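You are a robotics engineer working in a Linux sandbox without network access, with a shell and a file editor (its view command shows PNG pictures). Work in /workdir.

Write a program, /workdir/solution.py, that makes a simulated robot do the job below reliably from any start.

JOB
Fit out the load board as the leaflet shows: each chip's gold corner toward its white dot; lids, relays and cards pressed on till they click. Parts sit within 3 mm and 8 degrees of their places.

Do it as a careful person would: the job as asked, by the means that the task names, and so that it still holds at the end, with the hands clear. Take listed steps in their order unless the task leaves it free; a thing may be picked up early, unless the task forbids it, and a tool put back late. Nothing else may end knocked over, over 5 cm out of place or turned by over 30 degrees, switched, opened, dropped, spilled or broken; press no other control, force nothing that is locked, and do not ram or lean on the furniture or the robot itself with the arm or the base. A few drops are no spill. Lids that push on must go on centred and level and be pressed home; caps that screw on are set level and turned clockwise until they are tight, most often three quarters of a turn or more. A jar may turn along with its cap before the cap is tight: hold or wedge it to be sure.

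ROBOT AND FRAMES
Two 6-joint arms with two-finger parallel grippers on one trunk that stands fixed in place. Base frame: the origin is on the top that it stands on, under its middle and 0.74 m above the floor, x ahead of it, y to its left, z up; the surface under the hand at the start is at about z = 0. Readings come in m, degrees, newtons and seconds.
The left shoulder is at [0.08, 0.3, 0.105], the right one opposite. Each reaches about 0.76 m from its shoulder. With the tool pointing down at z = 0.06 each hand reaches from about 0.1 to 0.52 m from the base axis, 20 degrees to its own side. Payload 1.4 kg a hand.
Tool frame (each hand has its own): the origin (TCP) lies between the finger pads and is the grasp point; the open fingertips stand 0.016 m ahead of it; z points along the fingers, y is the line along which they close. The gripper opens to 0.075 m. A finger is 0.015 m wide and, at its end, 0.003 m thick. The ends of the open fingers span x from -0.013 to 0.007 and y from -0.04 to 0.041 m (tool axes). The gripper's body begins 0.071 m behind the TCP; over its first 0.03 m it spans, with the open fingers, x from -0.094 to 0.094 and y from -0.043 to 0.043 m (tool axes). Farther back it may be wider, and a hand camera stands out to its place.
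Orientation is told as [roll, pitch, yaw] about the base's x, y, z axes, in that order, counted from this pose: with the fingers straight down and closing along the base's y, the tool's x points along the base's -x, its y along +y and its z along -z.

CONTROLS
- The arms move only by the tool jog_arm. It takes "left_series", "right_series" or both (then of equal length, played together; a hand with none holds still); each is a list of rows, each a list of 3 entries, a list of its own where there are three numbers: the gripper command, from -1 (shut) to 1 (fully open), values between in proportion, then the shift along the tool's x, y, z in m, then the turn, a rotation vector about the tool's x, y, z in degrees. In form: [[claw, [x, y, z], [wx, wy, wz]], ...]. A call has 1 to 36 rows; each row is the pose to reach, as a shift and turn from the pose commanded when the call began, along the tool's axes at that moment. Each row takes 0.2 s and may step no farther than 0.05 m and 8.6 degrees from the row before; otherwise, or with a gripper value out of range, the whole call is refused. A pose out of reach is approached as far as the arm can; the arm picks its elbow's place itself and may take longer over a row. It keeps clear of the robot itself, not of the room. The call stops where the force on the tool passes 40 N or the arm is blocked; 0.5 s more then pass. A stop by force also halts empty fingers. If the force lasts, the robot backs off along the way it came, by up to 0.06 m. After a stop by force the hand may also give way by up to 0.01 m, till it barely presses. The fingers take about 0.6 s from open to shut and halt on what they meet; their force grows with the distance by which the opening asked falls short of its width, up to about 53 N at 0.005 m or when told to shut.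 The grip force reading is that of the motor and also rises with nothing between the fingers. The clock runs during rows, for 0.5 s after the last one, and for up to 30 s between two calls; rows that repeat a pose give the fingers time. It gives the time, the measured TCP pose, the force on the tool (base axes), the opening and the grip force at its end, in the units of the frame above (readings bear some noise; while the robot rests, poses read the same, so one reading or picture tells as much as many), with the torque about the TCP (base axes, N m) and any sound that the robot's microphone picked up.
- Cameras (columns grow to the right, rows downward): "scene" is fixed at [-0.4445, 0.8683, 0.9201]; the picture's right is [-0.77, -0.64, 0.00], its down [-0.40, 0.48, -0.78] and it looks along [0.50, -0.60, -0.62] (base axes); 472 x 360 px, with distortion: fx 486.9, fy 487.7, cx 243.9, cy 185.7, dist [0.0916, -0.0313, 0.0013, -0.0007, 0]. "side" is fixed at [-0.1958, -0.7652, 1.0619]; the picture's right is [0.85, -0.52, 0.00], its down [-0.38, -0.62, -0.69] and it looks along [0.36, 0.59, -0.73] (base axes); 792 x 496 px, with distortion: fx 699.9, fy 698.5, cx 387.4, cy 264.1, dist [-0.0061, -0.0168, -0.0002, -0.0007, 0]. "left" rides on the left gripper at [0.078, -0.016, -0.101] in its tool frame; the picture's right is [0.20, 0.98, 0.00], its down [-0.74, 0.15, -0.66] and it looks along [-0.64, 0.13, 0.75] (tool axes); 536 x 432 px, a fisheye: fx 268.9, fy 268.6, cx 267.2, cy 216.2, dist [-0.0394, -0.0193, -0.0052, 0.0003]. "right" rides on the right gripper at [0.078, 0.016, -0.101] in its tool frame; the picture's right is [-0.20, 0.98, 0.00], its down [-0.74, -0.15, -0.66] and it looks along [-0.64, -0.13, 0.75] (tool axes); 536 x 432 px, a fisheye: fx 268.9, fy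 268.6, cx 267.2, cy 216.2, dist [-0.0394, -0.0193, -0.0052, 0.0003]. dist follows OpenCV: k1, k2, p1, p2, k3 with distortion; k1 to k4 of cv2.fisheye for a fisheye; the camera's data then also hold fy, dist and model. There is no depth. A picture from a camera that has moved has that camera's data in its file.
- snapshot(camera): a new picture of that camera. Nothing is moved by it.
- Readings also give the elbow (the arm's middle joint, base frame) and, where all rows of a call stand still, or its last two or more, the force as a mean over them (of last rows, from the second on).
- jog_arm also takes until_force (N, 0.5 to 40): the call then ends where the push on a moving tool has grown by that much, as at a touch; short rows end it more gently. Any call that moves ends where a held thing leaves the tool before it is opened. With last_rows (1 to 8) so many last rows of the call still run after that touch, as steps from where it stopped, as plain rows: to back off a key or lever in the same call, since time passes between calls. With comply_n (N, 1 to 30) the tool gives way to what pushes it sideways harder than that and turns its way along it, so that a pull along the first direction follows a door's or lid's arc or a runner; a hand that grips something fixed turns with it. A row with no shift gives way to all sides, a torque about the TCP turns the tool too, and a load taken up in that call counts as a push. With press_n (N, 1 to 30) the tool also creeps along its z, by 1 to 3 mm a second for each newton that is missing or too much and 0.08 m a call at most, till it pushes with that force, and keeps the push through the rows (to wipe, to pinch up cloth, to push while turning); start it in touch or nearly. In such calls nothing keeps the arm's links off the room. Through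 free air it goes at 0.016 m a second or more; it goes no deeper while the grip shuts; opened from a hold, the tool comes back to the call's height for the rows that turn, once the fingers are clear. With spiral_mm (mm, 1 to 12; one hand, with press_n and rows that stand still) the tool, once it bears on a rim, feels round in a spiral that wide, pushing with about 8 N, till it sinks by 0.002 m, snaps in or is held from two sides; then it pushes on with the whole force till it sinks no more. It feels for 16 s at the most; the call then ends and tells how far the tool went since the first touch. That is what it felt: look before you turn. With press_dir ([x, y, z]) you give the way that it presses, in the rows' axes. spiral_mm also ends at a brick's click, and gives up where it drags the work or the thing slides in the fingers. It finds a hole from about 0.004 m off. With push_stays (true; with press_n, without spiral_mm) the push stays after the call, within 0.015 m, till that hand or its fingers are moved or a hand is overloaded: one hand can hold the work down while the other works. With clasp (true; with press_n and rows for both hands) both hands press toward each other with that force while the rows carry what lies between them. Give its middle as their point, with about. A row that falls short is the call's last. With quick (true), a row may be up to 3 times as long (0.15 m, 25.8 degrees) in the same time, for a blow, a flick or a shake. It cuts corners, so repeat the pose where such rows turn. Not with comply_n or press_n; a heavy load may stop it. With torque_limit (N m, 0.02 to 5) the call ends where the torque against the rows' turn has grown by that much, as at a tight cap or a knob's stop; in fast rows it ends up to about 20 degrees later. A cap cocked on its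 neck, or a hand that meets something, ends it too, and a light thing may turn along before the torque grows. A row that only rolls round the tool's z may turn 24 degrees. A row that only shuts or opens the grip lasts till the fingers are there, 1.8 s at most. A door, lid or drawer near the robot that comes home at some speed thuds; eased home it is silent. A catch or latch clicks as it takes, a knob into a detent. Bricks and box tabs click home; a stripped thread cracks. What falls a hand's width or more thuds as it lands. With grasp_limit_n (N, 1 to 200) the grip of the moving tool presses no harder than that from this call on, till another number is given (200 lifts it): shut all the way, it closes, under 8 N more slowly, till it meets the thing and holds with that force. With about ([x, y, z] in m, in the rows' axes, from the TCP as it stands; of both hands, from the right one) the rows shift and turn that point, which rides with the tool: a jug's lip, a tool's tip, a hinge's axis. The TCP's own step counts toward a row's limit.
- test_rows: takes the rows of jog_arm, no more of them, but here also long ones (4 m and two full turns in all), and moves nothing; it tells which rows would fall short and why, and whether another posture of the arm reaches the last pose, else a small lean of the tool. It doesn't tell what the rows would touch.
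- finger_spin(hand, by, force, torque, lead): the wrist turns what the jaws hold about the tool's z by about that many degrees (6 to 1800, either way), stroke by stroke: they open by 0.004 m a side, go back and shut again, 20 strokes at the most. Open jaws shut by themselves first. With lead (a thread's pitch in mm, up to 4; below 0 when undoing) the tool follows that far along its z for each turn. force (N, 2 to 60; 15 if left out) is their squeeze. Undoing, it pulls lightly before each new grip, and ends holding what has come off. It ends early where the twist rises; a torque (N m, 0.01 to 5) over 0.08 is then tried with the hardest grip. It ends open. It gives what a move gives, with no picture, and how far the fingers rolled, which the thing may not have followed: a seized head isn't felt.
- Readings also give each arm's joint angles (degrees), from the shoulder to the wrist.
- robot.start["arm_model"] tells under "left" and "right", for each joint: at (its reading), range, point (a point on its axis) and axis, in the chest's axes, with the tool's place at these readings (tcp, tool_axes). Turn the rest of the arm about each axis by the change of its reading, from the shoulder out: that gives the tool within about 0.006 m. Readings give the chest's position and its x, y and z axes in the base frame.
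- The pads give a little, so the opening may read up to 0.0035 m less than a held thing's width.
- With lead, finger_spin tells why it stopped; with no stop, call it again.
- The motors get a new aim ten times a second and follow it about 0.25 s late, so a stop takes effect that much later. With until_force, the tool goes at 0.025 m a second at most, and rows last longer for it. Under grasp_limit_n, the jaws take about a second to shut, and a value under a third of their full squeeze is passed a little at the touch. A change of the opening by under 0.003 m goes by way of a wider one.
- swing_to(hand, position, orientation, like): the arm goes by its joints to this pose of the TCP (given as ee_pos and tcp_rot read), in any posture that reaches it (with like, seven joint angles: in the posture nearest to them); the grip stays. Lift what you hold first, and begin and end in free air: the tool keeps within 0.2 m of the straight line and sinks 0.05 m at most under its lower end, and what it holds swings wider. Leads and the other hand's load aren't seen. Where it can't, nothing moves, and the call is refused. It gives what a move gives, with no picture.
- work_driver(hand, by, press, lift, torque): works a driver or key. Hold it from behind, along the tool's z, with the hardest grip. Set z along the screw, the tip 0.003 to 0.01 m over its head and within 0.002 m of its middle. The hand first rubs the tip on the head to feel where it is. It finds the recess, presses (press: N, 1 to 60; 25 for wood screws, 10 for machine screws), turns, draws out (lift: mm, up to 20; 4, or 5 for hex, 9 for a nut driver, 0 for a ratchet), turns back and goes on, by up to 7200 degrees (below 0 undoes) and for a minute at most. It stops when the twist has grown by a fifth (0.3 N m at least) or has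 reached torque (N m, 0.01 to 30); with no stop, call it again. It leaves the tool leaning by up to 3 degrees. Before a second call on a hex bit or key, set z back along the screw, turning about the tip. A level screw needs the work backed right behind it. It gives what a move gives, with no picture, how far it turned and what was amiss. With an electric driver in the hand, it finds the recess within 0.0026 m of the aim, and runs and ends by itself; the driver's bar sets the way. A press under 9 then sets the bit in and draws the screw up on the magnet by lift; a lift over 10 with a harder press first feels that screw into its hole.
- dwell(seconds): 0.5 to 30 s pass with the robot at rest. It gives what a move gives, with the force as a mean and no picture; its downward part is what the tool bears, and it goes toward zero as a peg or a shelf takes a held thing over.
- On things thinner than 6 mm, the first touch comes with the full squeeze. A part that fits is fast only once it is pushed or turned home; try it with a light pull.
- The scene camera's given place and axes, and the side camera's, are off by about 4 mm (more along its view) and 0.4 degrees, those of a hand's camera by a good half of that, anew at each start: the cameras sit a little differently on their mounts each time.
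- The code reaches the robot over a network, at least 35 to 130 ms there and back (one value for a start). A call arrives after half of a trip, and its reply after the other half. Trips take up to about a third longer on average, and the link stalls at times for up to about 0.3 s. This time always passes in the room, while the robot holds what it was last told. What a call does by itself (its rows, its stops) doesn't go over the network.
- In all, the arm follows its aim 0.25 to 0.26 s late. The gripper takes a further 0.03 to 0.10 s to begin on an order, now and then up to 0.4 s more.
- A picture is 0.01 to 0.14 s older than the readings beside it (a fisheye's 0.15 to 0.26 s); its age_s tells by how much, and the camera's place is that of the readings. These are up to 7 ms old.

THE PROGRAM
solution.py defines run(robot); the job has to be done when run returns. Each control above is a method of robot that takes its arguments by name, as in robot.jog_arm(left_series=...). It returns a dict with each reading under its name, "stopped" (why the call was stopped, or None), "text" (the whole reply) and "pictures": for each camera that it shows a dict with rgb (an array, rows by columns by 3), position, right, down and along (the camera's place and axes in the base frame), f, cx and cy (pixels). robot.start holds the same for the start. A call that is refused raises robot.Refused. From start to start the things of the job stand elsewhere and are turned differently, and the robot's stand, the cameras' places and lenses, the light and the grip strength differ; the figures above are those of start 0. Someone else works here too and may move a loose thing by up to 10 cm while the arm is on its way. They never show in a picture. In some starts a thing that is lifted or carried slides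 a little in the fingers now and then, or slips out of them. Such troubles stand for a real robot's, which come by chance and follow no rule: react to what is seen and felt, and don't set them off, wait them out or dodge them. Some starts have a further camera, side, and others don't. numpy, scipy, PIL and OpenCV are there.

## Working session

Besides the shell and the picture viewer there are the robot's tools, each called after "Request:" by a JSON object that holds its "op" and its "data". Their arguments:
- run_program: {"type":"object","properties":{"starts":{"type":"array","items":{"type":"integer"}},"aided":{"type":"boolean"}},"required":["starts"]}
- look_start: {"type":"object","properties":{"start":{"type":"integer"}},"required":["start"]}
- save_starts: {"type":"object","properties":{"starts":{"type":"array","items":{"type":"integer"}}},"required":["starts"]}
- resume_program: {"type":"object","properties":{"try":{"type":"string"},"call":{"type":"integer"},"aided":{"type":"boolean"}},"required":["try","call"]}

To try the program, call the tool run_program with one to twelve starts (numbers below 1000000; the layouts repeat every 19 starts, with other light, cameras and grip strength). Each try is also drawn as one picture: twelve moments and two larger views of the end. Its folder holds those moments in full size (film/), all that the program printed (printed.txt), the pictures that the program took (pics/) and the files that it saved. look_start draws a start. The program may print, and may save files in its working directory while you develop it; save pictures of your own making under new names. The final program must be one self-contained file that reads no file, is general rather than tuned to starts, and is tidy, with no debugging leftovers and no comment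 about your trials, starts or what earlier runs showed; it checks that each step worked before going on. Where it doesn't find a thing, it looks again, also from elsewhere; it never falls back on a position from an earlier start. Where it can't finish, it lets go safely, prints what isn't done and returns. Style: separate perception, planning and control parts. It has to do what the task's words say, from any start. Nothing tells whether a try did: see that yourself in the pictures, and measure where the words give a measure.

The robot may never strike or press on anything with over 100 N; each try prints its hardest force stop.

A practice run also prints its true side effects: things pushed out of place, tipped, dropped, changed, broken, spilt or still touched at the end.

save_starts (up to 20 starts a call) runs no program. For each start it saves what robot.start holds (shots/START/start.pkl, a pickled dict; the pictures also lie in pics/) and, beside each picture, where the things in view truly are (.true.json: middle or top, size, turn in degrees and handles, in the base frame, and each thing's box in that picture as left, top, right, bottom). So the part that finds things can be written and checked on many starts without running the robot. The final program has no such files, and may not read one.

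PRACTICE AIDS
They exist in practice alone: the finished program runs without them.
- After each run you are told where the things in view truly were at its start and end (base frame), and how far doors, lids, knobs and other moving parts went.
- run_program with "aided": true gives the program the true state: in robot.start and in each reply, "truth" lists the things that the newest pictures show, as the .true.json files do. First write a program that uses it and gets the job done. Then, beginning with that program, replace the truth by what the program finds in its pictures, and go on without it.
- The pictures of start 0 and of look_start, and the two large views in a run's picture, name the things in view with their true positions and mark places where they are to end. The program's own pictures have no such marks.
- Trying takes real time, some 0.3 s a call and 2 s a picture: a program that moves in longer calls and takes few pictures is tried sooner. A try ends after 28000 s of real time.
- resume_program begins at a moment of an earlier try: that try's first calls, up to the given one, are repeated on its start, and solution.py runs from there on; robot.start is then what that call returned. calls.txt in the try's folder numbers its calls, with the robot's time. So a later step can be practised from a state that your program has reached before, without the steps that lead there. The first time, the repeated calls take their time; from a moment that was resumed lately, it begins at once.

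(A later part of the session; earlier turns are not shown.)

```bash
cd /workdir; cat src/j_grasps.py; sed -n 60,110p src/j_touches.py
```

```text
from i_motion import *


# ======================================================================================================================
# Planning: grips, and moves of parts
# ======================================================================================================================

PAD_POINTS = lattice(np.arange(-8, 6), [0], np.arange(1.5, 16))
GRIP_SLIDES = lattice(np.arange(-6, 6.1, 1.5), [0], np.arange(-7, 7.1, 0.75))
TIP_CLEARANCE, LEAST_OVERLAP, SAFE_LEAN, STEEPEST = 1.2, 30, 32, 56
RELEASE_GAP, LIFT = 6.0, 24.0
SLIGHT_TILT, SPRING_BACK = 16.0, 5.0
LEAST_GRIP_COST, GOOD_PLAN, DETOUR_COST, HARD_PICK = 0.35, 1.5, 1.5, 4.5
SKEWS = [turn_z(turn) @ turn_x(roll) @ turn_y(lean) for turn, roll, lean in sorted(
    lattice((0, -15, 15, -30, 30), (0, -14, 14), (0, -14, 14))[1:], key=norm)]

# The corners on and round the board in which a card's foot may be set, with y pointing out of the wall.
WALLS = ([turn_z(turn) @ shift(y=SLOTS_Y[0] + SLOT_SIDE) for turn in (0, 180)]
         + [turn_z(turn) @ shift(y=BASE_SIZE[1] / 2, z=-BOARD_TOP) for turn in (0, 180)]
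         + [turn_z(turn) @ shift(x, BASE_SIZE[0] / 2, -BOARD_TOP) for turn in (90, -90) for x in (-90, 0, 90)])

# frame: the tool's pose in the part's frame. skew: the turn that the closing jaws give the part, in its own frame.
Grip = namedtuple("Grip", "frame hold")
Move = namedtuple("Move", "cost hand grip opening goal skew final", defaults=(np.eye(4), False))


def lean_of(tool):
    """The angle between the fingers and straight down."""
    return np.degrees(np.arccos(np.clip(-tool[2, 2], -1, 1)))


def centred_grips(kind):
    """The grips with the pads on the middles of two faces, at all tilts about the line of closing."""
    return [Grip(shift(z=(hold.bottom + hold.top) / 2) @ turn_z(hold.heading + flip) @ turn_y(tilt) @ pose(TOOL_DOWN)
                 @ pose(position=-PAD_MIDDLE), hold)
            for hold in kind.holds for flip in (0, 180) for tilt in np.arange(-180, 180, 7.5)]


def look_pose(tool):
    """Where the hand waits over a part to look at it."""
    return shift(z=18) @ tool @ shift(z=-32)


def tilt_of(frame):
    """By how much the fingers point aside from straight down a card that they hold by the ends of its handle."""
    return np.degrees(np.arctan2(frame[1, 2], -frame[2, 2])) if abs(frame[0, 1]) > 0.9 else 0.0


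def swivelled(frame, share=1.0):
    """Such a grip, turned a share of the way to where the fingers point straight down the card."""
    return shift(z=HANDLE_MIDDLE) @ turn_x(-share * tilt_of(frame)) @ shift(z=-HANDLE_MIDDLE) @ frame


def swivel_way(wall, frame, shares):
    """Tool poses that lean a card's foot into the corner under a wall, and swivel the card in the fingers about it."""
    tilt = tilt_of(frame)
    foot = wall @ shift(z=1.5) @ turn_z(0 if tilt > 0 else 180)
    return [foot @ turn_x(min(share - 1, 0) * tilt / 2) @ swivelled(frame, share) for share in shares]


def rise_over(terrain, kind, place):
    """How far a part has to be lifted to be clear of all that is round it."""
    return LIFT - 8 - min(0, terrain.clearance(apply(place, kind.shape.outline()), 12))


def posture_cost(space, tools, opening):
    """The strain of taking these tool poses, or infinity if one is out of reach or the hand's bulk is in the way."""
    cost = 0.0
    for tool in tools:
        joints = space.joints(tool)
        margin = min(joint_margin(joints), joints[2] - JOINT_LOW[2] - 5)
        room = space.bulk_clearance(joints, tool, opening) if margin > 1.5 else -1
        if room < 0:
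            return np.inf
        cost = max(cost, max(0, 12 - margin) / 8 + max(0, 10 - room) / 10 + max(0, 45 - joints[2]) / 50)
    return cost + space.bad_luck(tools[0])


def swivel_cost(space, kind, wall, frame):
    """How hard it is to swivel a card against a wall."""
    shares = (0, 0.35, 0.7, 1 + SPRING_BACK / abs(tilt_of(frame)))
    outline, width = kind.shape.outline(), kind.holds[0].width
    way = swivel_way(wall, frame, shares)
    points = [apply(tool, np.vstack([finger_skin(width), apply(invert(swivelled(frame, share)), outline[outline[:, 2] > 20])]))
              for tool, share in zip(way, shares)]
    floor = apply(wall, lattice(np.linspace(-34, 34, 7), (6, 14, 22), [2]))
    if space.terrain.clearance(np.vstack(points), 4) < 4 or space.terrain.clearance(floor, 1) < 0:
        return np.inf
    return posture_cost(space, way + [shift(z=LIFT + 6) @ way[0], shift(z=LIFT) @ way[-1]], width)


def best_wall(space, kind, frame):
    """The cost of swivelling a card at the wall that suits its grip best, and that wall in the board's frame."""
    best = (np.inf, None)
    for index, wall in enumerate(WALLS):
        if best[0] > 0.1 * index:
            best = min(best, (0.1 * index + swivel_cost(space, kind, space.calibration.board @ wall, frame), wall),
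                       key=lambda option: option[0])
    return best


def finger_room(terrain, tool, openings, margins):
    """For each slide of the grip, the widest of the margins that the fingers' ends keep from things, or zero."""
    skin = np.vstack([finger_skin(opening) for opening in openings])
    points = apply(tool, skin[skin[:, 2] > -25] + GRIP_SLIDES[:, None])
    return np.max([margin * (terrain.clearance(points, margin) >= TIP_CLEARANCE) for margin in margins], 0)


def overlap_cost(grip):
    """For each slide of the grip, how poorly the pads cover the faces."""
    hold = grip.hold
    points = apply(turn_z(-hold.heading) @ grip.frame, PAD_POINTS + GRIP_SLIDES[:, None])[..., [0, 2]]
    points -= (0, (hold.bottom + hold.top) / 2)
    half = np.array([hold.length, hold.top - hold.bottom]) / 2
    covered = np.clip(half + 0.5 - abs(points), 0, 1).prod(-1)
    area = covered.sum(1)
    off_centre = abs((points * covered[..., None]).sum(1) / (area[:, None] + 1e-6)) @ (0.12, 0.06)
    overhang = np.maximum(0, -points[..., 1].min(1) - half[1] + TIP_CLEARANCE)
    return np.where(area < LEAST_OVERLAP, np.inf, 60 / (area + 1e-6) + off_centre + 0.25 * overhang)


def stages(kind, spot, lies):
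    """The poses in which a part may be set down at a spot."""
    return [resting(kind, turn_z(heading) @ lie, *spot[:2]) for lie in lies for heading in range(0, 360, 45)
            if heading < 360 / kind.symmetry or abs(lie[2, 2]) < 0.99]


def placing_cost(space, kind, grip, place):
    """How hard it is to bring a part that is held in a certain way to a place."""
    tool = shift(z=2) @ place @ grip.frame
    if lean_of(tool) > STEEPEST + 8:
        return np.inf
    tools = [tool, shift(z=rise_over(space.terrain, kind, place)) @ tool]
    return (lean_of(tool) / 28) ** 2 + posture_cost(space, tools, grip.hold.width + RELEASE_GAP)


def refuge(space, kind, grip, spots):
    """A good pose close by in which to set a held part down, or None. A card may be left to lie down from a lean."""
    lies = list(enumerate(kind.lies[:3]))
    if kind in CARDS:
        lies = [((CARD_LEAN - lean) / 15, turn_x(side * lean)) for lean in (CARD_LEAN, 50, 35) for side in (1, -1)]
    best, limit = None, 10.0
    for remoteness, spot in zip(itertools.count(0, 0.4), spots):
        for drawback, lie in lies:
            for place in stages(kind, spot, [lie]) if remoteness + drawback < limit else ():
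                cost = remoteness + drawback + placing_cost(space, kind, grip, place)
                if cost < limit:
                    best, limit = place, cost
    return best


def settled(kind, place):
    """The pose that a part takes when it is let go: a card with its foot on the table lies down."""
    if kind not in CARDS or place[2, 3] > 3:
        return place
    place = max((place @ twin for twin in twins(kind)), key=lambda twin: twin[2, 1])
    return place @ turn_x(CARD_LEAN - np.degrees(np.arctan2(place[2, 1], place[2, 2])))


class Stance:
    """A pose at which a part is taken or set down, and how hard it is to get there with each grip."""

    def __init__(self, planner, place, taking):
        self.planner, self.pose, self.taking = planner, place, taking
        self.rise = rise_over(planner.terrain, planner.kind, place)
        self.leans = np.degrees(np.arccos(np.clip(-planner.directions @ place[2, :3], -1, 1)))
        self.lean_costs = np.where(self.leans < STEEPEST, (self.leans / (45 if taking else 28)) ** 2, np.inf)
        self.strains = {}

    def tool(self, frame):
        return self.pose @ frame

    def strain(self, hand, number):
        if (hand, number) not in self.strains:
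            grip = self.planner.grips[number]
            tool = shift(z=2) @ self.tool(grip.frame)
            passage = [tool, shift(z=self.rise + 4) @ tool] + [look_pose(tool)] * self.taking
            self.strains[hand, number] = posture_cost(self.planner.spaces[hand], passage, grip.hold.width + 12)
        return self.strains[hand, number]


class SeatStance(Stance):
    """A seat. With the fingers far aslant, the camera sees little of a small part and a push turns it in the grip."""

    def __init__(self, planner, place):
        super().__init__(planner, place, False)
        self.lean_costs += is_small(planner.kind) * np.maximum(0, self.leans - SAFE_LEAN) / 3


class SlotStance(Stance):
    """A card's seat. A card that is held aslant is first swivelled in the fingers, best with its face toward the camera."""

    def __init__(self, planner, place):
        super().__init__(planner, place, False)
        tilts = np.array([abs(tilt_of(grip.frame)) for grip in planner.grips])
        edge_on = np.array([abs(apply(grip.frame, CAMERA_BALLS[1])[1]) < 40 for grip in planner.grips])
        swivel_costs = np.where(tilts < 2 * STEEPEST - 10, 0.3 + (tilts / 100) ** 2 + 2.5 * edge_on, np.inf)
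        self.lean_costs, self.risks = np.where(tilts > SLIGHT_TILT, swivel_costs, self.lean_costs), {}

    def tool(self, frame):
        return self.pose @ (swivelled(frame) if abs(tilt_of(frame)) > SLIGHT_TILT else frame)

    def strain(self, hand, number):
        frame, strain, swivels = self.planner.grips[number].frame, super().strain(hand, number), self.planner.swivels
        if strain == np.inf or abs(tilt_of(frame)) <= SLIGHT_TILT:
            return strain
        space, key = self.planner.spaces[hand], (hand, number)
        if key not in swivels:
            swivels[key] = best_wall(space, self.planner.kind, frame)[0]
        if key not in self.risks:
            askew = [shift(z=rise) @ self.pose @ swivelled(frame, 1 + error / tilt_of(frame))
                     for error in (-7, 7) for rise in (2, self.rise)]
            self.risks[key] = min(posture_cost(space, askew, self.planner.grips[number].hold.width + 12), strain + 2)
        return max(strain, self.risks[key]) + swivels[key]


class FreeAir:
    """A stance that suits every grip."""

    pose, lean_costs = None, 0.0

    @staticmethod
    def tool(frame):
        return shift(z=900) @ frame

    @staticmethod
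    def strain(hand, number):
        return 0.0


class Planner:
    """Finds how to take one part where it lies and bring it to a seat."""

    def __init__(self, spaces, kind, place, seat):
        self.spaces, self.kind = spaces, kind
        self.terrain = next(iter(spaces.values())).terrain
        self.grips, self.swivels = centred_grips(kind), {}
        self.directions = np.array([grip.frame[:3, 2] for grip in self.grips])
        self.start = Stance(self, place, True)
        self.seats = [(SlotStance if kind in CARDS else SeatStance)(self, seat @ twin) for twin in twins(kind)[:2]]
        self.pick_cost = self.cost_of_taking(self.start)
        self.direct = self.best_move(self.start, self.seats) if self.pick_cost < np.inf else None

    def fitted(self, hand, grip, start, goal):
        """Slides a grip to where it holds best while the fingers have room at both ends of the move."""
        width, best = grip.hold.width, Move(np.inf, hand, grip, 0, goal.pose)
        room = finger_room(self.terrain, goal.tool(grip.frame), (width, width + RELEASE_GAP), (1, 2, 3))
        costs = grip.hold.cost + overlap_cost(grip) + np.array([np.inf, 0.5, 0.2, 0])[room]
        for gap, gap_cost in ((16, 0), (10, 0.3), (6, 0.8)):
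            if costs.min() + gap_cost < best.cost:
                room = finger_room(self.terrain, start.tool(grip.frame), (width + 2, width + gap), (1, 2, 3))
                total = costs + gap_cost + np.array([np.inf, 1.2, 0.4, 0])[room]
                if total.min() < best.cost:
                    slid = grip._replace(frame=grip.frame @ pose(position=GRIP_SLIDES[total.argmin()]))
                    best = Move(total.min(), hand, slid, width + gap, goal.pose)
        return best

    def best_move(self, start, goals, limit=np.inf):
        """The cheapest move under the limit from one stance to any of the others, or None."""
        best = None
        for bound, number, index in sorted((cost, number, index) for index, goal in enumerate(goals)
                                           for number, cost in enumerate(start.lean_costs + goal.lean_costs)):
            if bound + LEAST_GRIP_COST >= limit:
                break
            goal = goals[index]
            first, second = (goal, start) if goal in self.seats else (start, goal)
            strain, hand = min((first.strain(hand, number) + second.strain(hand, number)
                                if first.strain(hand, number) < limit else np.inf, hand) for hand in self.spaces)
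            if bound + strain + LEAST_GRIP_COST < limit:
                move = self.fitted(hand, self.grips[number], start, goal)
                if bound + strain + move.cost < limit:
                    limit = bound + strain + move.cost
                    best = move._replace(cost=limit, final=goal in self.seats)
        return best

    def cost_of_taking(self, stance):
        move = self.best_move(stance, [FreeAir])
        return move.cost if move else np.inf

    def promise(self):
        """A rough cost by which to choose among like parts."""
        return self.direct.cost if self.direct else 10 + min(self.pick_cost, 10)

    def useful_lies(self):
        """A card is only ever laid flat, and any other part stays upright if it is."""
        return self.kind.lies[:1 if self.kind in CARDS or self.start.pose[2, 2] > 0.9 else 3]

    def by_stage(self, groups, limit):
        """The first move of the cheapest way under the limit that leads over one of the stages, or None."""
        best, patience = None, 3
        for group in groups:
            if limit < GOOD_PLAN or not patience:
                break
            for stage in group:
                onward = self.best_move(Stance(self, stage, True), self.seats, limit - LEAST_GRIP_COST / 2)
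                there = onward and self.best_move(self.start, [Stance(self, stage, False)], 2 * (limit - onward.cost))
                if there:
                    best, limit = there, onward.cost + there.cost / 2
            patience -= limit < np.inf
        return best

    def stepping_stones(self, spot):
        """The stages at a spot from which the part can be taken up again and put down the right way up, with the cost."""
        righted = [Stance(self, stage, False) for stage in stages(self.kind, spot, self.kind.lies[:1])]
        onward = [(self.best_move(Stance(self, stage, True), righted, 2 * HARD_PICK), stage)
                  for stage in stages(self.kind, spot, self.useful_lies())]
        return [(move.cost, Stance(self, stage, False)) for move, stage in onward if move]

    def fetching(self, spots):
        """A move that just brings a part nearer or turns it round, if need be with jaws that meet it askew, or None."""
        middle, stones = pose(position=self.kind.shape.middle()), {}
        for turn in [np.eye(4)] + (SKEWS if is_small(self.kind) else []):
            skew = middle @ turn @ invert(middle)
            start, best, limit, patience = Stance(self, self.start.pose @ skew, True), None, 3 * HARD_PICK, 4
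            for index, spot in enumerate(spots if self.cost_of_taking(start) < np.inf else ()):
                if patience and index not in stones:
                    stones[index] = self.stepping_stones(spot)
                for onward, stone in stones[index] if patience else ():
                    move = self.best_move(start, [stone], limit - onward)
                    if move:
                        best, limit = move._replace(skew=skew), move.cost + onward
                patience = max(0, patience - (best is not None))
            if best:
                return best
        return None

    def next_move(self, spots, perches, detours):
        """The part's next move, into its seat or to a spot or perch on the way there, or None."""
        move = self.direct
        if self.pick_cost < np.inf:
            groups = [perches] + [stages(self.kind, spot, self.useful_lies()) for spot in spots]
            move = self.by_stage(groups, move.cost - DETOUR_COST * (1 + detours) if move else np.inf) or move
        return move or self.fetching(spots)
            chosen.append(point)
    return chosen


def slides_freely(terrain, kind, place, way):
    """Whether a part meets nothing on a way that it does not already rest on."""
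    outline = apply(place, kind.shape.outline())
    allowed = np.maximum(terrain.height(outline, 5), np.maximum(3, outline[:, 2] - 2))
    return all((terrain.height(outline + share * way, 3) <= allowed).all() for share in np.linspace(0.15, 1.1, 9))


def plan_drag(planner, spots):
    """How to draw a part that is hard to take to where it is easier, or None."""
    kind, place, spaces = planner.kind, planner.start.pose, planner.spaces
    starts = [Touch(touch_cost(space, [tool], 0.0), hand, tool, 0.0, None)
              for point in top_points(kind, place) for hand, space in spaces.items()
              if norm(point - arm_base(hand)) < 640
              for tool in (touching(orientation, point, 0.0) for orientation in orientations((0, 14, 26, 35, 42)))]
    starts = sorted((touch for touch in starts if touch.cost < np.inf), key=lambda touch: touch.cost)

    def hardship(way):
        there = pose(position=way) @ place
        astray = min((norm((spot - there[:3, 3])[:2]) for spot in spots), default=0.0)
        return min(planner.cost_of_taking(Stance(planner, there, True)), 2 * HARD_PICK) + astray / 150 + norm(way) / 200

    ways = [way for way in DRAGS if starts and slides_freely(planner.terrain, kind, place, way)]
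    best, limit = None, hardship(np.zeros(3)) + 0.3
    for cost, way in sorted(((hardship(way), way) for way in ways), key=lambda option: option[0]):
        for touch in starts[:60]:
            if cost + touch.cost / 4 >= limit:
                break
            tools = [pose(position=share * way) @ touch.tool for share in (0, 0.55, 1.1)]
            total = cost + touch_cost(spaces[touch.hand], tools, 0.0) / 4
            if total < limit:
                best, limit = touch._replace(cost=total, way=way), total
    return best


def plan_action(planner, spots, tray, detours):
    """The next move or drag of a part, or None."""
    if not (planner.direct or planner.best_move(FreeAir, planner.seats)):
        return None
    homes = [tray @ home for home in CHIP.homes] if planner.kind is CHIP and tray is not None else []
    perches = [place for place in homes if planner.terrain.height(place[:3, 3]) < PEDESTAL_TOP + 2]
    drag = plan_drag(planner, spots) if HARD_PICK < planner.pick_cost < np.inf and detours < 3 else None
    return drag or planner.next_move(spots, perches, detours) or plan_drag(planner, spots)
```

```bash
cd /workdir; sed -n 60,128p src/h_terrain.py; grep -n -i "post\b\|posts\|pedest" src/c_kit.py src/g_finder.py src/f_search.py; cat dev/devsol.sh
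```

```text
            self.free[level][near] += weights * (seen == 1)
            self.taken[level][near] += weights * (seen == 2)
        self.seen[near] |= seen > 0

    def bare(self):
        """The cells that are known to be bare table."""
        return self.free[0] > self.taken[0]

    def open_area(self):
        """The cells with a fair share of bare table round them."""
        return cv2.blur(self.bare().astype(np.float32), (21, 21)) > 0.2

    def heights(self, board):
        blocked = (self.taken > 4.0 * self.free) | ~self.seen
        heights = np.where(blocked.all(0), UNKNOWN_HEIGHT, np.r_[0, HULL_LEVELS[1:]][blocked.argmin(0)])
        heights *= cv2.morphologyEx(blocked[0].astype(np.uint8), cv2.MORPH_OPEN, np.ones((2, 2), np.uint8))
        rows, columns = np.nonzero(cv2.erode(self.bare().astype(np.uint8), np.ones((5, 5), np.uint8)))
        on_table = np.zeros(heights.shape, bool)
        on_table[max(0, rows.min() - 1):, max(0, columns.min() - 1):columns.max() + 2] = True
        for hand in SIDES:
            heights[(abs(MAP_CELLS - arm_base(hand))[..., :2] < BASE_PLATE).all(-1)] = 0
        by_post = norm(MAP_CELLS) < 75
        heights[by_post] = np.minimum(heights[by_post], POST_FOOT_HEIGHT)
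        behind = MAP_CELLS[..., 0] - board[0, 3]
        paper = (self.taken[0] > self.free[0]) & on_table & (behind > 150) & (behind < 370)
        return np.maximum(heights * on_table, leaflet_heights(paper))


def assumed_heights():
    """A cautious guess at the surroundings, before they have been seen."""
    return np.maximum(70.0, LEAFLET_SLOPE * (MAP_CELLS[..., 0] - 430))


class Terrain:
    """The height of everything on the table, in cells of a millimetre."""

    def __init__(self, heights, things):
        size = np.array(heights.shape[::-1]) * MAP_STEP
        self.origin = MAP_CELLS[0, 0, :2] - (MAP_STEP - 1) / 2
        self.maps = {0: cv2.resize((4 * heights).astype(np.int16), tuple(size), interpolation=cv2.INTER_NEAREST)}
        solids = [apply(place, corners) for shape, place in things for corners in shape.corners]
        drawn = np.zeros_like(self.maps[0])
        for corners in sorted(solids, key=lambda corners: corners[:, 2].max()):
            outline = cv2.convexHull((8 * (corners[:, :2] - self.origin)[:, ::-1]).round().astype(np.int32))
            cv2.fillConvexPoly(drawn, outline, int(4 * corners[:, 2].max()), shift=3)
        np.maximum(self.maps[0], drawn, out=self.maps[0])

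    def height(self, points, margin=0):
        """The greatest height within a margin of each point."""
        if margin not in self.maps:
            self.maps[margin] = cv2.dilate(self.maps[0], np.ones((2 * margin + 1,) * 2, np.uint8))
        cells = np.clip((points[..., :2] - self.origin + 0.5).astype(int), 0, np.array(self.maps[0].shape) - 1)
        return self.maps[margin][cells[..., 0], cells[..., 1]] / 4

    def clearance(self, points, margin):
        return (points[..., 2] - self.height(points, margin)).min(-1)


def free_spots(surroundings, terrain, board, count):
    """Spots of bare table with room round them, spread out from the board."""
    bare = cv2.erode(surroundings.bare().astype(np.uint8), np.ones((19, 19), np.uint8))
    spots = MAP_CELLS[::3, ::3][bare[::3, ::3] > 0]
    spots = spots[(terrain.height(spots, 42) < 3) & (terrain.height(spots, 80) < 50) & (spots[:, 0] > 90)]
    spots = spots[np.min([norm((spots - arm_base(hand))[:, :2]) for hand in SIDES], 0) > 170]
    chosen = []
    for spot in spots[np.argsort(norm(spots - board[:3, 3]))]:
        if len(chosen) < count and all(norm(spot - other) > 70 for other in chosen):
            chosen.append(spot)
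    return chosen
src/c_kit.py:20:TRAY_PEDESTALS, PEDESTAL_TOP = ((-18, 24), (-18, -24)), 22.0
src/c_kit.py:53:    for x, y in TRAY_PEDESTALS:
src/c_kit.py:54:        shape.solid(x, y, 16, 16, TRAY_TOP, PEDESTAL_TOP - 0.5)
src/c_kit.py:182:            tuple(shift(x, y, PEDESTAL_TOP) @ turn_z(heading) for x, y in TRAY_PEDESTALS for heading in (0, 90, 180, 270)),
cat > /workdir/solution.py <<'F'
import sys;sys.path[:0]=['/workdir/dev']
from harness import dev_run
def run(robot): dev_run(robot)
F
```

```bash
cd /workdir; cat src/g_finder.py
```

```text
from f_search import *


# ======================================================================================================================
# Perception: finding the board, the tray and the parts
# ======================================================================================================================

MAP_STEP = 4
MAP_CELLS = lattice(np.arange(-80, 760, MAP_STEP), np.arange(-800, 1000, MAP_STEP), [0]).reshape(210, 450, 3)
SIGHT = 560.0
SURE_MATCH, GOOD_MATCH, FAIR_MATCH, POOR_MATCH = 2.15, 1.75, 1.5, 1.25

# Points on the board that show its green, and points that do not.
BOARD_BARE = np.vstack([lattice((36, 48), (82, -82), [0]), lattice([12], SOCKETS_Y, [0]),
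                        lattice([SITE_X], (0, 80, -80), [0]), lattice((-48, 48), SLOTS_Y, [0])])
BOARD_FITTINGS = np.vstack([lattice([SOCKET_X], SOCKETS_Y, [SOCKET_TOP / 2]), lattice([SITE_X], SITES_Y, [0]),
                            lattice((-22, 0, 22), SLOTS_Y, [SLOT_TOP / 2])])
BOARD_HOPS = [from_twist(sign * step * TWIST_UNITS) for step in np.diag([4, 4, 7, 2.5, 4, 1.8]) for sign in (-1, 1)]

Match = namedtuple("Match", "quality pose")
NO_MATCH = Match(0.0, None)


def fit_fingers(views, mount):
    """Fits the open fingers in several pictures of one hand, with the tool at the origin."""
    fixed = [copy.copy(view) for view in views]
    for view in fixed:
        view.locate(np.eye(4), mount)
        view.zones &= 1
    return refine(fixed, FINGERS, np.eye(4), Prior(np.eye(4), mount, (3, 3, 4, 0.2, 0.2, 0.2)),
                  reaches=(14, 9, 6, 4, 2.5, 2))


def colour_map(views, colour, height):
    """How much the table's cells show a colour at a height, over all pictures."""
    total, weights = np.zeros(MAP_CELLS.shape[:2]), np.zeros(MAP_CELLS.shape[:2])
    for view in views:
        distances = norm(MAP_CELLS - view.eye)
        near = distances < SIGHT
        pixels = view.project(MAP_CELLS[near] + (0, 0, height))
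        weight = (view.zone_at(pixels) == 0) * (SIGHT / distances[near]) ** 2
        total[near] += weight * likeness(view, colour, lookup(view.rgb, pixels))
        weights[near] += weight
    return total / np.maximum(weights, 1)


def blob_spots(colours, size_x, size_y, count, allowed=True):
    """The spots where a patch of about this size stands out most from what is round it."""
    inner, outer = (tuple(int(factor * size / MAP_STEP) | 1 for size in (size_y, size_x)) for factor in (1, 2))
    response = cv2.GaussianBlur(cv2.blur(colours, inner) - 0.8 * cv2.blur(colours, outer), (0, 0), 1) * allowed
    peaks = np.argwhere((response == cv2.dilate(response, np.ones(inner[::-1], np.uint8))) & (response > 0.1))
    peaks = peaks[np.argsort(-response[tuple(peaks.T)])[:count]]
    return MAP_CELLS[tuple(peaks.T)]


def best_views(views, point, radius, count):
    """The pictures that show most of a spot from nearest by."""
    spots = point + flat_offsets(radius, radius / 2)
    ranked = sorted(((view.shows(spots).mean() ** 2 / norm(point - view.eye) ** 2, index)
                     for index, view in enumerate(views)), reverse=True)
    return [views[index] for worth, index in ranked[:count] if worth > max(0.15 * ranked[0][0], 0.25 / SIGHT ** 2)]


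def board_outline(grow):
    corners = np.array([(-1, -1), (1, -1), (1, 1), (-1, 1), (-1, -1)]) * (BOARD_SIZE / 2 + grow)
    return np.vstack([np.linspace((*start, 0), (*end, 0), 14, endpoint=False) for start, end in zip(corners, corners[1:])])


def board_cover(view, green, size):
    """How much each pixel looks like the board, with the gaps that fittings and glare leave in its green filled in."""
    kernel = cv2.getStructuringElement(cv2.MORPH_ELLIPSE, (int(36 / size) | 1,) * 2)
    filled = cv2.morphologyEx(green, cv2.MORPH_CLOSE, kernel, borderType=cv2.BORDER_REFLECT)
    return (filled + np.maximum(filled, 1 - likeness(view, "table", view.rgb))) / 2


def spot_board(view, guess, covariance):
    """Draws twists of the board from a covariance, and narrows them down to one that lays it on the picture's green."""
    def sample(image, points, blur):
        turned = np.einsum("nij,kj->nki", Rotation.from_rotvec(twists[:, 3:]).as_matrix(), points)
        pixels = view.project(apply(guess, turned + twists[:, None, :3]))
        return np.where(view.zone_at(pixels) == 0, lookup(cv2.GaussianBlur(image, (0, 0), blur / size), pixels), np.nan)

    green, size = likeness(view, "green", view.rgb), view.pixel_size(guess[:3, 3])
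    cover, generator = board_cover(view, green, size), np.random.default_rng(0)
    stiffness, mean, covariance = np.linalg.inv(covariance), np.zeros(6), 2 * covariance
    for margin in (18, 15, 12, 9, 7, 5, 4, 3, 3):
        twists = generator.multivariate_normal(mean, covariance, 700)
        within, without = (sample(cover, board_outline(grow), 0.5 * margin) for grow in (-margin, margin + 4))
        bare, fitted = (sample(green, points, 0.4 * margin + 2) for points in (BOARD_BARE, BOARD_FITTINGS))
        scores = (np.nan_to_num(within - without, nan=0.3).mean(1)
                  + 0.5 * (np.nan_to_num(bare, nan=0.7).mean(1) - np.nan_to_num(fitted, nan=0.4).mean(1)))
        best = twists[np.argsort(0.002 * np.sum(twists @ stiffness * twists, 1) - scores)[:35]]
        mean, covariance = best.mean(0), 1.5 * np.cov(best.T) + 0.05 * covariance
    return guess @ from_twist(mean)


def sight_board(view, guess, covariance, others=()):
    """Fits the board in one picture, in which it appears off by a twist of that covariance; None unless it fits well."""
    prior = Prior(guess, guess, 3 + 3 * np.sqrt(np.diag(covariance)) / TWIST_UNITS)

    def fitted(place):
        return refine([view], BOARD, place, prior, others, reaches=(5, 3.5, 2.5, 2))

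    def best(*fits):
        return max(fits, key=lambda fit: fit.support)

    fit = fitted(guess)
    if fit.support < 0.84:
        fit = best(fit, fitted(spot_board(view, guess, covariance)))
    for hop in BOARD_HOPS * 2:
        if fit.support < 0.84:
            fit = best(fit, fitted(fit.pose @ hop))
    return fit if fit.support > 0.72 and fit.count > 120 else None


def borrowed_edges(view, shape, place, others):
    """Which of a shape's edge points lie, in the picture, on an edge of one of the other things."""
    pixels, normals = image_normals(view, place, *visible_edges(view, shape, place, others)[:2])
    borrowed, size = np.zeros(len(pixels), bool), view.pixel_size(place[:3, 3])
    middle = view.project(apply(place, shape.middle()))
    for other, other_place in others:
        near = norm(view.project(apply(other_place, other.points)) - middle) < (shape.radius() + 8) / size
        near[near] = in_sight(view, other, other_place, other.points[near])
        their_pixels, their_normals = image_normals(view, other_place, other.points[near], other.tangents[near])
        gaps = pixels[:, None] - their_pixels
        borrowed |= ((abs(np.sum(gaps * their_normals, 2)) < 0.5 + 1.8 / size) & (norm(gaps) < 1 + 3.5 / size)
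                     & (abs(normals @ their_normals.T) > 0.95)).any(1)
    return borrowed


def judge(views, shape, colour, place, spread, others=(), seated=False):
    """Refines a rough pose, which may be off by about the spread in the world's axes, and rates the result."""
    prior = Prior(place, pose(position=apply(place, shape.middle())), spread)
    quality, place = rate(views, shape, colour, refine(views, shape, place, prior, others), others)
    if quality > POOR_MATCH and not seated:
        borrowed = np.concatenate([borrowed_edges(view, shape, place, others) for view in views])
        sunk = -apply(place, shape.vertices())[:, 2].min()
        quality -= 1.6 * max(0, borrowed.mean() - 0.15) + 0.4 * max(0, sunk - 3)
    return Match(quality, place)


def rate(views, shape, colour, fit, others=(), held=False):
    score = search(views, shape, colour, [fit.pose], np.zeros((1, 3)), others, held)[0][0]
    return Match((score + fit.support) * min(1, fit.count / 40), fit.pose)


def better(*matches):
    return max(matches, key=lambda match: match.quality, default=NO_MATCH)


def find_tray(views, board):
    """The tray lies near the board; its pockets tell its front from its back."""
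    near_board = norm(MAP_CELLS - board[:3, 3]) < 420
    best = NO_MATCH
    for spot in blob_spots(colour_map(views, "grey", TRAY_TOP), 170, 150, 3, near_board):
        seen_in = best_views(views, spot, 80, 3)
        if seen_in:
            places = [pose(position=spot) @ turn_z(heading) for heading in range(-45, 46, 3)]
            rough = search(seen_in, TRAY, "grey", places, flat_offsets(36, 3), blur=2.0)[0][1]
            best = better(best, *[judge(seen_in, TRAY, "grey", rough @ turn_z(heading), (5, 5, 1, 0.4, 0.4, 3))
                                  for heading in (0, 180)])
    return best


def lying_poses(kind, lies, spot, floor):
    """The poses in which a part may lie at a spot, coarsely."""
    for lie in lies:
        upright = abs(lie[2, 2]) > 0.99
        headings = [0] if upright and kind.symmetry == ROUND else range(0, 360 // kind.symmetry if upright else 360, 12)
        for heading in headings:
            yield resting(kind, turn_z(heading) @ lie, spot[0], spot[1], floor)


def nearby_poses(kind, place, turns, leans=(0,), rises=(0,)):
    middle = apply(place, kind.shape.middle())
    return [shift(z=rise) @ turned_about(place, middle, turn_z(turn) @ turn_x(roll) @ turn_y(lean))
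            for turn, roll, lean, rise in lattice(turns, leans, leans, rises)]


def track(kind, views, place, reach, others=()):
    """Finds a part again near where it was."""
    turns = (0,) if kind.symmetry == ROUND else (-8, -4, 0, 4, 8)
    rough = search(views, kind.shape, kind.colour, nearby_poses(kind, place, turns), flat_offsets(reach, reach / 6), others)
    flat = max(abs(place[2, :3] @ lie[2, :3]) for lie in kind.lies) > cos(2.5)
    spread = (4, 4, 1, 0.7, 0.7, 4) if flat else (4, 4, 2, 4, 4, 4)
    return judge(views, kind.shape, kind.colour, rough[0][1], spread, others)


def find_at(kind, views, spot, floor, others=(), thorough=False):
    """The likeliest pose of a part near a spot; a thorough search also tries the rarer ways to lie."""
    views = best_views(views, spot + (0, 0, floor + 10), kind.shape.radius(), 3)
    if not views:
        return NO_MATCH
    lies = kind.lies if thorough else kind.lies[:3 if kind in RELAYS else 1]
    rough = search(views, kind.shape, kind.colour, list(lying_poses(kind, lies, spot, floor)), flat_offsets(14, 2),
                   others, blur=1.8, keep=5 if thorough else 3)
    matches = [track(kind, views, place, 3, others) for score, place in rough if score > max(0.4, 0.8 * rough[0][0])]
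    rarity = 0.0 if kind in RELAYS + CARDS else 0.2
    return better(*[Match(quality - rarity * (place[2, 2] < 0.5), place) for quality, place in matches])


def find_leaning(kind, views, match, others=()):
    """Tries whether a part that fits badly when flat is propped up on something."""
    views = best_views(views, apply(match.pose, kind.shape.middle()), kind.shape.radius(), 3)
    for lean, rises, reach in ((16, (3, 9), 12), (6, (-2, 2), 5)):
        if views and match.quality < SURE_MATCH:
            places = nearby_poses(kind, match.pose, (-lean * 0.7, 0, lean * 0.7), (-lean, 0, lean), rises)
            rough = search(views, kind.shape, kind.colour, places, flat_offsets(reach, reach / 5), others,
                           blur=1.3 + lean / 20, keep=5)
            best = better(*[judge(views, kind.shape, kind.colour, place, (5, 5, 4, 8, 8, 8), others) for _, place in rough])
            match = best if best.quality > match.quality + 0.05 else match
    return match


def gold_corner_turned(views, place):
    """A chip's pose, turned by the quarter turns that put its gold corner where the pictures show it."""
    patch = lattice((-11, -9, -7), (7, 9, 11), [5])
    options = [place @ turn_z(turn) for turn in (0, 90, 180, 270)]
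    return max(options, key=lambda option: sum(
        np.mean(likeness(view, "gold", lookup(view.rgb, view.project(apply(option, patch)))) * view.shows(apply(option, patch)))
        for view in views))


def end_for_end(kind, place):
    """The poses in which a relay or card has about the same outline, but its plug at the other end."""
    if kind in RELAYS:
        return [place @ shift(z=PLUG_LENGTH + RELAY_HEIGHT) @ OVERTURNED]
    places = [place @ shift(z=CARD_HEIGHT) @ OVERTURNED @ turn_x(lean) for lean in (0, -7, 7)]
    if abs(place[2, 2]) < 0.5:
        places.append(turned_about(place, apply(place, kind.shape.middle()), turn_z(180)))
    return places


def right_way_round(kind, views, match, others, seated=False):
    """Settles what a part's outline leaves open: where a chip's gold corner is, and at which end a plug."""
    if kind is CHIP:
        return match._replace(pose=gold_corner_turned(views, match.pose))
    return better(match, *[judge(views, kind.shape, kind.colour, place, (2, 2, 2, 2, 2, 2), others, seated)
                           for place in (end_for_end(kind, match.pose) if kind in RELAYS + CARDS else ())])


def look_closely(kind, view, place, others):
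    """A part's pose in a picture taken from close by, given roughly where it lies."""
    def anywhere_near(rough, floor):
        return find_at(kind, [view], apply(rough, kind.shape.middle()) * (1, 1, 0), floor, others, True)

    match = right_way_round(kind, [view], track(kind, [view], place, 12, others), others)
    match = judge([view], kind.shape, kind.colour, match.pose, (3, 3, 2.5, 1.2, 1.2, 3), others)
    sure = SURE_MATCH if kind in CARDS else GOOD_MATCH
    floor = max(0.0, apply(place, kind.shape.vertices())[:, 2].min())
    for height in {0.0, floor * (floor > 7)} if match.quality < sure or kind in RELAYS else ():
        other = anywhere_near(place, height)
        if match.quality < sure and other.quality > 1:
            other = better(other, anywhere_near(other.pose, height))
        match = right_way_round(kind, [view], other, others) if other.quality > match.quality + 0.1 else match
    if 0.8 < match.quality < sure:
        match = right_way_round(kind, [view], find_leaning(kind, [view], match, others), others)
    return match


def locate_board(view, place, others):
    """The board's pose in a picture taken from close by, or None."""
    prior = Prior(place, place, (4, 4, 4, 1.5, 1.5, 1.5))
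    fit = refine([view], BOARD, place, prior, others, reaches=(7, 4, 2.5, 2))
    for hop in BOARD_HOPS:
        if fit.support < 0.75:
            fit = max(fit, refine([view], BOARD, place @ hop, prior, others, reaches=(7, 4, 2.5, 2)),
                      key=lambda fit: fit.support)
    log('  board fit', fit.support, fit.count)  #D
    return fit.pose if fit.support > 0.6 and fit.count > 80 else None


def in_place(kind, place, seat, tolerance=2.5):
    """Whether a part's pose is that of a seat."""
    tilt = np.degrees(np.arccos(np.clip(place[2, :3] @ seat[2, :3], -1, 1)))
    turn = tilt if kind.symmetry == ROUND else min(angle_between(place, seat @ twin) for twin in twins(kind))
    return norm(place[:3, 3] - seat[:3, 3]) < tolerance and turn < 6


def sits_in_seat(step, view, board, seated):
    """Whether a picture shows a part in its seat, the right way round; seated holds the steps done before.

    One picture tells a part's distance poorly, so a part whose click has been heard is allowed more leeway.
    """
    kind = step.kind

    def things(place, steps):
        return [(other.kind.shape, place @ other.seat) for other in steps]

    seen = locate_board(view, board, things(board, seated + [step]))
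    board = board if seen is None else seen
    seat, others = board @ step.seat, [(BOARD, board)] + things(board, seated)
    match = judge([view], kind.shape, kind.colour, seat, (2, 2, 2.5, 2.5, 2.5, 3), others, seated=True)
    match = right_way_round(kind, [view], match, others, seated=True)
    log(' SEAT', step.name, match.quality, tw(invert(seat) @ match.pose))  #D
    show('done ' + kind.name, view, (kind.shape, match.pose, others, False))  #D
    return match.quality > GOOD_MATCH and in_place(kind, match.pose, seat, 5.5 if kind.clicks else 2.5)


def coverage(kind, view, places):
    """How much of a held card's colour each of its poses accounts for, as a share of the most that any of them does."""
    pads = apply(view.tool, PAD_MIDDLE)
    across = unit(np.cross(view.tool[:3, 1], pads - view.eye))
    points = pads + flat_offsets(kind.shape.radius() + 24, 1.2)[:, :2] @ (across, view.tool[:3, 1])
    points = points[view.shows(points)]
    votes = 2 * likeness(view, kind.colour, lookup(view.rgb, view.project(points))) - 1
    sums = np.array([votes @ kind.shape.blocks(apply(back, view.eye), apply(back, points), np.inf, 0.0)
                     for back in map(invert, places)])
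    return sums / max(sums.max(), 100)


def locate_held(kind, view, place, others, swung=False):
    """Fits a part in the fingers: where it was, unless it fits clearly better slid or turned, or is known to have swung."""
    pads = view.tool @ pose(position=PAD_MIDDLE)

    def fitted(guess):
        fit = refine([view], kind.shape, guess, Prior(guess, pads, (1.5, 0.3, 1.5, 0.4, 0.8, 0.4)), others, held=True)
        return rate([view], kind.shape, kind.colour, fit, others, held=True)

    def ranked(matches, costs=0.0):
        worths = np.array([match.quality for match in matches]) - costs
        if kind in CARDS:
            worths += coverage(kind, view, [match.pose for match in matches])
        return [matches[index] for index in np.argsort(-worths)]

    def searched(middle, tilts, reach):
        places = [pads @ turn_y(tilt) @ invert(pads) @ middle for tilt in tilts]
        slides = lattice(np.arange(-reach, reach + 0.1), [0], np.arange(-0.6 * reach, reach + 1.1)) @ pads[:3, :3].T
        found = search([view], kind.shape, kind.colour, places, slides, others, held=True, keep=len(places))
        return [fitted(match.pose) for match in ranked([Match(*pair) for pair in found])[:7]]

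    def surprise(before, after):
        slide = apply(after @ invert(before), pads[:3, 3]) - pads[:3, 3]
        turn = angle_between(before, after)
        return 0.12 + 0.03 * norm(slide[:2]) + 0.01 * abs(slide[2]) + (0.04 if kind in RELAYS else 0.015) * turn

    match = fitted(place)
    if swung:
        matches = [match] + searched(place, range(-126, 127, 3), 7)
        return ranked(matches, np.array([0.003 * angle_between(place, other.pose) for other in matches]))[0]
    if match.quality < GOOD_MATCH + 0.3:
        moved = searched(match.pose, range(-24, 25, 3), 9) + [fitted(shift(z=-drop) @ match.pose) for drop in (2, 4, 7)]
        return ranked([match] + moved, np.array([0] + [surprise(match.pose, other.pose) for other in moved]))[0]
    return match


def at_likely_distance(view, taken, seen):
    """How far off a held part is shows poorly: it is about as far as when it was taken, but for a slide up or down."""
    pads, closing = apply(view.tool, PAD_MIDDLE), view.tool[:3, 1]
    ray = unit(pads - view.eye - closing * (closing @ (pads - view.eye)))
    across, slide = np.cross(closing, ray), apply(seen @ invert(taken), pads) - pads
    by_sliding = ray[2] * across[2] * (slide @ across) / (across[2] ** 2 + 0.03)
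    likely = np.clip(slide @ ray, min(0, by_sliding) - 1.2, max(0, by_sliding) + 1.2)
    return pose(position=(likely - slide @ ray) * ray) @ seen


def find_again(kind, views, place, others):
    """Looks for a part about where it was last, though perhaps askew."""
    views = best_views(views, apply(place, kind.shape.middle()), kind.shape.radius(), 3)
    if not views:
        return NO_MATCH
    return right_way_round(kind, views, find_leaning(kind, views, track(kind, views, place, 6, others), others), others)


def find_on_tray(kind, views, tray, others=()):
    """Looks for parts in their own places on the tray."""
    matches = []
    for home in kind.homes:
        seen_in = best_views(views, apply(tray @ home, kind.shape.middle()), kind.shape.radius(), 3)
        if seen_in:
            places = [tray @ shift(z=rise) @ home for rise in ((0,) if kind is CHIP else (-2, 0, 2))]
            score, place = search(seen_in, kind.shape, kind.colour, places, flat_offsets(3, 1), others)[0]
            if score > 0.35:
                matches.append(judge(seen_in, kind.shape, kind.colour, place, (2, 2, 1.5, 1.5, 1.5, 3), others))
    return matches


def inside(shape, place, points, margin=0.0):
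    """Which points lie over or under the shape."""
    local = apply(invert(place), points)[..., :2]
    return (abs(local - shape.middle()[:2]) < np.ptp(shape.vertices(), axis=0)[:2] / 2 + margin).all(-1)


def distinct(kind, matches, others):
    """The matches from the best on, without those where a better one or a known part of that build is."""
    chosen, taken = [], [apply(place, shape.middle()) for shape, place in others if shape is kind.shape]
    for match in sorted(matches, key=lambda match: -match.quality):
        if match.pose is not None:
            middle = apply(match.pose, kind.shape.middle())
            if all(norm(middle - other) > 0.75 * kind.shape.radius() for other in taken):
                chosen.append(match)
                taken.append(middle)
    return chosen


def find_parts(kind, views, board, tray, area, count, others=(), thorough=False, last_place=None):
    """The best matches for loose parts of a kind in an area, at most count of them and none where a known one is."""
    matches = find_on_tray(kind, views, tray, others) if tray is not None else []
    matches += [find_again(kind, views, last_place, others)] if last_place is not None else []
    fixtures = [(BOARD, board, BOARD_TOP)] + [(TRAY, tray, TRAY_TOP)] * (tray is not None)
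    height = apply(resting(kind, kind.lies[0], 0, 0), kind.shape.vertices())[:, 2].max() * 0.8
    size, colour = 1.15 * kind.shape.radius(), kind.colour.split(" or ")[0]
    on_table = ~np.any([inside(shape, place, MAP_CELLS, -4) for shape, place, _ in fixtures], 0)
    spots = [(spot, 0.0) for spot in blob_spots(colour_map(views, colour, height) * on_table, size, size,
                                                count + (14 if thorough else 6), area)]
    for shape, place, top in fixtures * thorough:
        spots += [(spot, top) for spot in blob_spots(colour_map(views, colour, top + height), size, size, 5,
                                                     inside(shape, place, MAP_CELLS))]
    for spot, floor in spots:
        if sum(match.quality > GOOD_MATCH for match in distinct(kind, matches, others)) >= count:
            break
        match = find_at(kind, views, spot, floor, others, thorough)
        propped = any(inside(shape, place, spot, kind.shape.radius()) for shape, place, _ in fixtures)
        if match.quality > 0.8 and propped and (thorough or kind in CARDS):
            match = find_leaning(kind, views, match, others)
        matches.append(match)
    return distinct(kind, matches, others)[:count]
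```

```bash
cd /workdir; cat dev/harness.py; cat dev/ed.py; ls dev/sv | head -50; nproc; df -h /workdir | tail -1
```

```text
import os;os.environ['OMP_NUM_THREADS']=os.environ['OPENBLAS_NUM_THREADS']='1'
import sys,time,pickle,io,copyreg,glob;sys.path[:0]=['/workdir/src','/workdir/dev']
import importlib,builtins;builtins.NCALL=0
TOP=importlib.import_module(sorted(os.path.basename(f)[:-3] for f in glob.glob('/workdir/src/*.py'))[-1]);globals().update({k:v for k,v in vars(TOP).items() if not k.startswith('__')})
np.set_printoptions(precision=2,suppress=True,linewidth=170)
NAMED={**{'K'+k.name:k for k in KINDS},**{'S'+k.name:k.shape for k in KINDS},**{'T'+s.name:s for s in STEPS},'board':BOARD,'tray':TRAY}
IDS={id(v):k for k,v in NAMED.items()}
class Proxy:
    def __init__(s,robot): s.r=robot;s.start=robot.start;s.Refused=robot.Refused;s.n=0;s.last=robot.start;s.truth=[];s.time=robot.start['time']
    def __getattr__(s,name):
        f=getattr(s.r,name)
        def g(**k):
            if s.n>1000: print('DEV CAP');raise SystemExit
            s.n+=1;s.last=f(**k);s.time=s.last.get('time',s.time)
            r=s.last
            if name!='snapshot':
                h=k.get('hand') or ('left' if 'left_series' in k else 'right')
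                tx=[l for l in r['text'].split('\n') if not l.startswith(('left_','right_','chest','time')) and 'joints allow' not in l]
                with open('trace.txt','a') as o: print(s.n,s.time,name[:3],h[0],len(k.get(h+'_series',[])),{a:b for a,b in k.items() if 'series' not in a and name=='jog_arm'} or '',r[h+'_joint angles'],'P',[round(1000*x) for x in r[h+'_ee_pos']],'F',r[h+'_wrist_force'],'M',r[h+'_moment'],'w',round(1000*r[h+'_width'],1),*[t[:150] for t in tx],file=o)
            else:
                with open('trace.txt','a') as o: print(s.n,'snap',[l for l in r['text'].split('\n') if 'heard' in l] or '',file=o)
            builtins.NCALL=s.n
            if 'truth' in s.last and name=='snapshot': s.truth=s.last['truth']
            return s.last
        return g
def _mkview(d):
    v=View.__new__(View);v.__dict__.update(d);v.rgb=cv2.imread(v.rgb) if isinstance(v.rgb,str) else cv2.imdecode(v.rgb,1);v.locate(v.tool,invert(v.tool)@v.camera);return v
class P(pickle.Pickler):
    def persistent_id(s,o): return 'robot' if isinstance(o,Proxy) else IDS.get(id(o))
    def reducer_override(s,o):
        if isinstance(o,View):
            import hashlib;d=dict(o.__dict__);n='/workdir/ck/views/'+hashlib.md5(o.rgb.tobytes()).hexdigest()+'.png'
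            if not os.path.exists(n): cv2.imwrite(n,o.rgb)
            d['rgb']=n;d['zones']=None;return _mkview,(d,)
        if isinstance(o,Surroundings):
            import zlib;return _mksu,(zlib.compress(pickle.dumps(o.__dict__),1),)
        return NotImplemented
def _mksu(b):
    import zlib;o=Surroundings.__new__(Surroundings);o.__dict__.update(pickle.loads(zlib.decompress(b)));return o
def dump(o,name):
    with open(name,'wb') as f: P(f).dump(o)
def load(name,robot=None):
    class U(pickle.Unpickler):
        def persistent_load(s,k): return robot if k=='robot' else NAMED[k]
    return U(open(name,'rb')).load()
def checkpoint(job,tag,step=None):
    robot=job.cell.arms['left'].robot;run=os.path.basename(os.getcwd())
    if step is not None:
        nm={'chip':'set-up chip','red card':'red plug-in card','yellow card':'yellow plug-in card'}.get(step.kind.name,step.kind.name);c=apply(job.cell.board@step.seat,step.kind.shape.middle())
        ts=[t for t in robot.truth if t['name']==nm]
        if ts: t=min(ts,key=lambda t:norm(np.array(t['centre'])*1000-c));log(' TRUTH',(np.array(t['centre'])*1000-c).round(),t['yaw'],t['tilt'],t.get('foot_top_z'))
    os.makedirs('/workdir/ck/views',exist_ok=True);job.calls=robot.n;dump(job,f'/workdir/ck/{run}_{tag}@{robot.time}.pkl');log(f'CK {tag} call {robot.n} t {robot.time} cpu {time.process_time():.0f}')
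def restore(robot):
    st=robot.start
    if st['time']<1: return None
    s=os.getcwd().split('start')[-1];fs=sorted(glob.glob(f'/workdir/ck/*_start{s}_*@*.pkl'))[::-1]
    d=[abs(float(f.split('@')[1][:-4])-st['time']) for f in fs];f=fs[int(np.argmin(d))]
    log('restored',os.path.basename(f),round(min(d),2));return load(f,robot)
def dev_run(robot,hook=None):
    robot=Proxy(robot);job=restore(robot)
    if job is None: job=Job(robot)
    elif isinstance(job,Survey): s=job;job=Job.__new__(Job);job.survey=s;job.cell=s.cell;s.decoys=[];s.cell.felt=[];s.cell.mishaps={h:[] for h in SIDES};job.calls={'0':52,'1':54,'9':53,'4':43}[os.getcwd().split('start')[-1]];[setattr(p,'detours',0) for p in s.cell.loose]
    robot.n=getattr(job,'calls',0)
    if hook: return hook(job,robot)
    if job.cell.board is None: job.survey.run();checkpoint(job,'survey')
    job.work();job.finish()
def log(*a):
    with open('log.txt','a') as f: print(*[round(x,2) if isinstance(x,float) else x for x in a],'#%d'%NCALL,file=f)
def show(name,view,*things,z=2.0,box=500,at=None):
    """overlay picture; things = (shape,pose,others,held)"""
    c=view.project(apply(things[0][1],things[0][0].middle()) if at is None else at)
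    A=np.array([[z,0,box/2-z*c[0]],[0,z,box/2-z*c[1]]]);im=cv2.warpAffine(view.rgb[:,:,::-1].copy(),A,(box,box),flags=cv2.INTER_CUBIC);im=(255*(im/255.)**.7).astype(np.uint8)
    for S,T,others,held in things:
        pts=visible_edges(view,S,T,others,held)
        if len(pts[0])>3:
            e=find_edges(view,T,pts,2)
            for q,r in zip(e.pixels,abs(e.offsets).min(1)): cv2.circle(im,tuple(np.round((A@[*q,1])*8).astype(int)),6,((255,255,0) if held else (0,255,0)) if r<.7 else (0,0,255),-1,cv2.LINE_AA,3)
    im=np.ascontiguousarray(im);cv2.putText(im,name,(5,18),0,.55,(0,255,255));show.n+=1;cv2.imwrite('s%03d_%s.jpg'%(show.n,name.replace(' ','_')),im,[1,88])
show.n=0
import builtins;builtins.log=log;builtins.checkpoint=checkpoint;builtins.show=show;builtins.tw=lambda T:tw(T)
def tw(T): return to_twist(T)/TWIST_UNITS
def keep(name,o):
    os.makedirs('/workdir/ck/keep',exist_ok=True);dump(o,f'/workdir/ck/keep/{os.path.basename(os.getcwd())}_{NCALL:04d}_{name}.pkl')
def truth(robot,kind):
    nm={'chip':'set-up chip','red card':'red plug-in card','yellow card':'yellow plug-in card'}.get(kind.name,kind.name)
    return [([round(1000*x) for x in t['centre']],t['yaw'],t['tilt']) for t in robot.truth if t['name']==nm]
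builtins.keep=keep;builtins.truth=truth
def why(e):
    import traceback
    return repr(e) if isinstance(e,(Stopped,Lost)) else 'BUG '+''.join(traceback.format_exception(e))
builtins.why=why
def sub(f,a,b,n=1):
    f='/workdir/src/'+f+'.py';s=open(f).read(); assert s.count(a)>=1,(f,a); assert n==0 or s.count(a)==1,('many',f,a); open(f,'w').write(s.replace(a,b))
def between(f,a,b,new):
    f='/workdir/src/'+f+'.py';s=open(f).read(); assert s.count(a)==1,(f,a,s.count(a)); i=s.index(a);j=s.index(b,i+len(a)) if b else len(s); open(f,'w').write(s[:i]+new+s[j:])
0.pkl
1.pkl
10.pkl
11.pkl
12.pkl
13.pkl
14.pkl
15.pkl
16.pkl
17.pkl
18.pkl
2.pkl
3.pkl
4.pkl
5.pkl
6.pkl
7.pkl
8.pkl
9.pkl
found0.pkl
found1.pkl
found10.pkl
found11.pkl
found12.pkl
found13.pkl
found14.pkl
found15.pkl
found16.pkl
found17.pkl
found18.pkl
found2.pkl
found3.pkl
found4.pkl
found5.pkl
found6.pkl
found7.pkl
found8.pkl
found9.pkl
su0.pkl
su1.pkl
su10.pkl
su11.pkl
su12.pkl
su13.pkl
su14.pkl
su15.pkl
su16.pkl
su17.pkl
su18.pkl
su2.pkl
2
/dev/vda        252G  9.7G   72G  12% /
```

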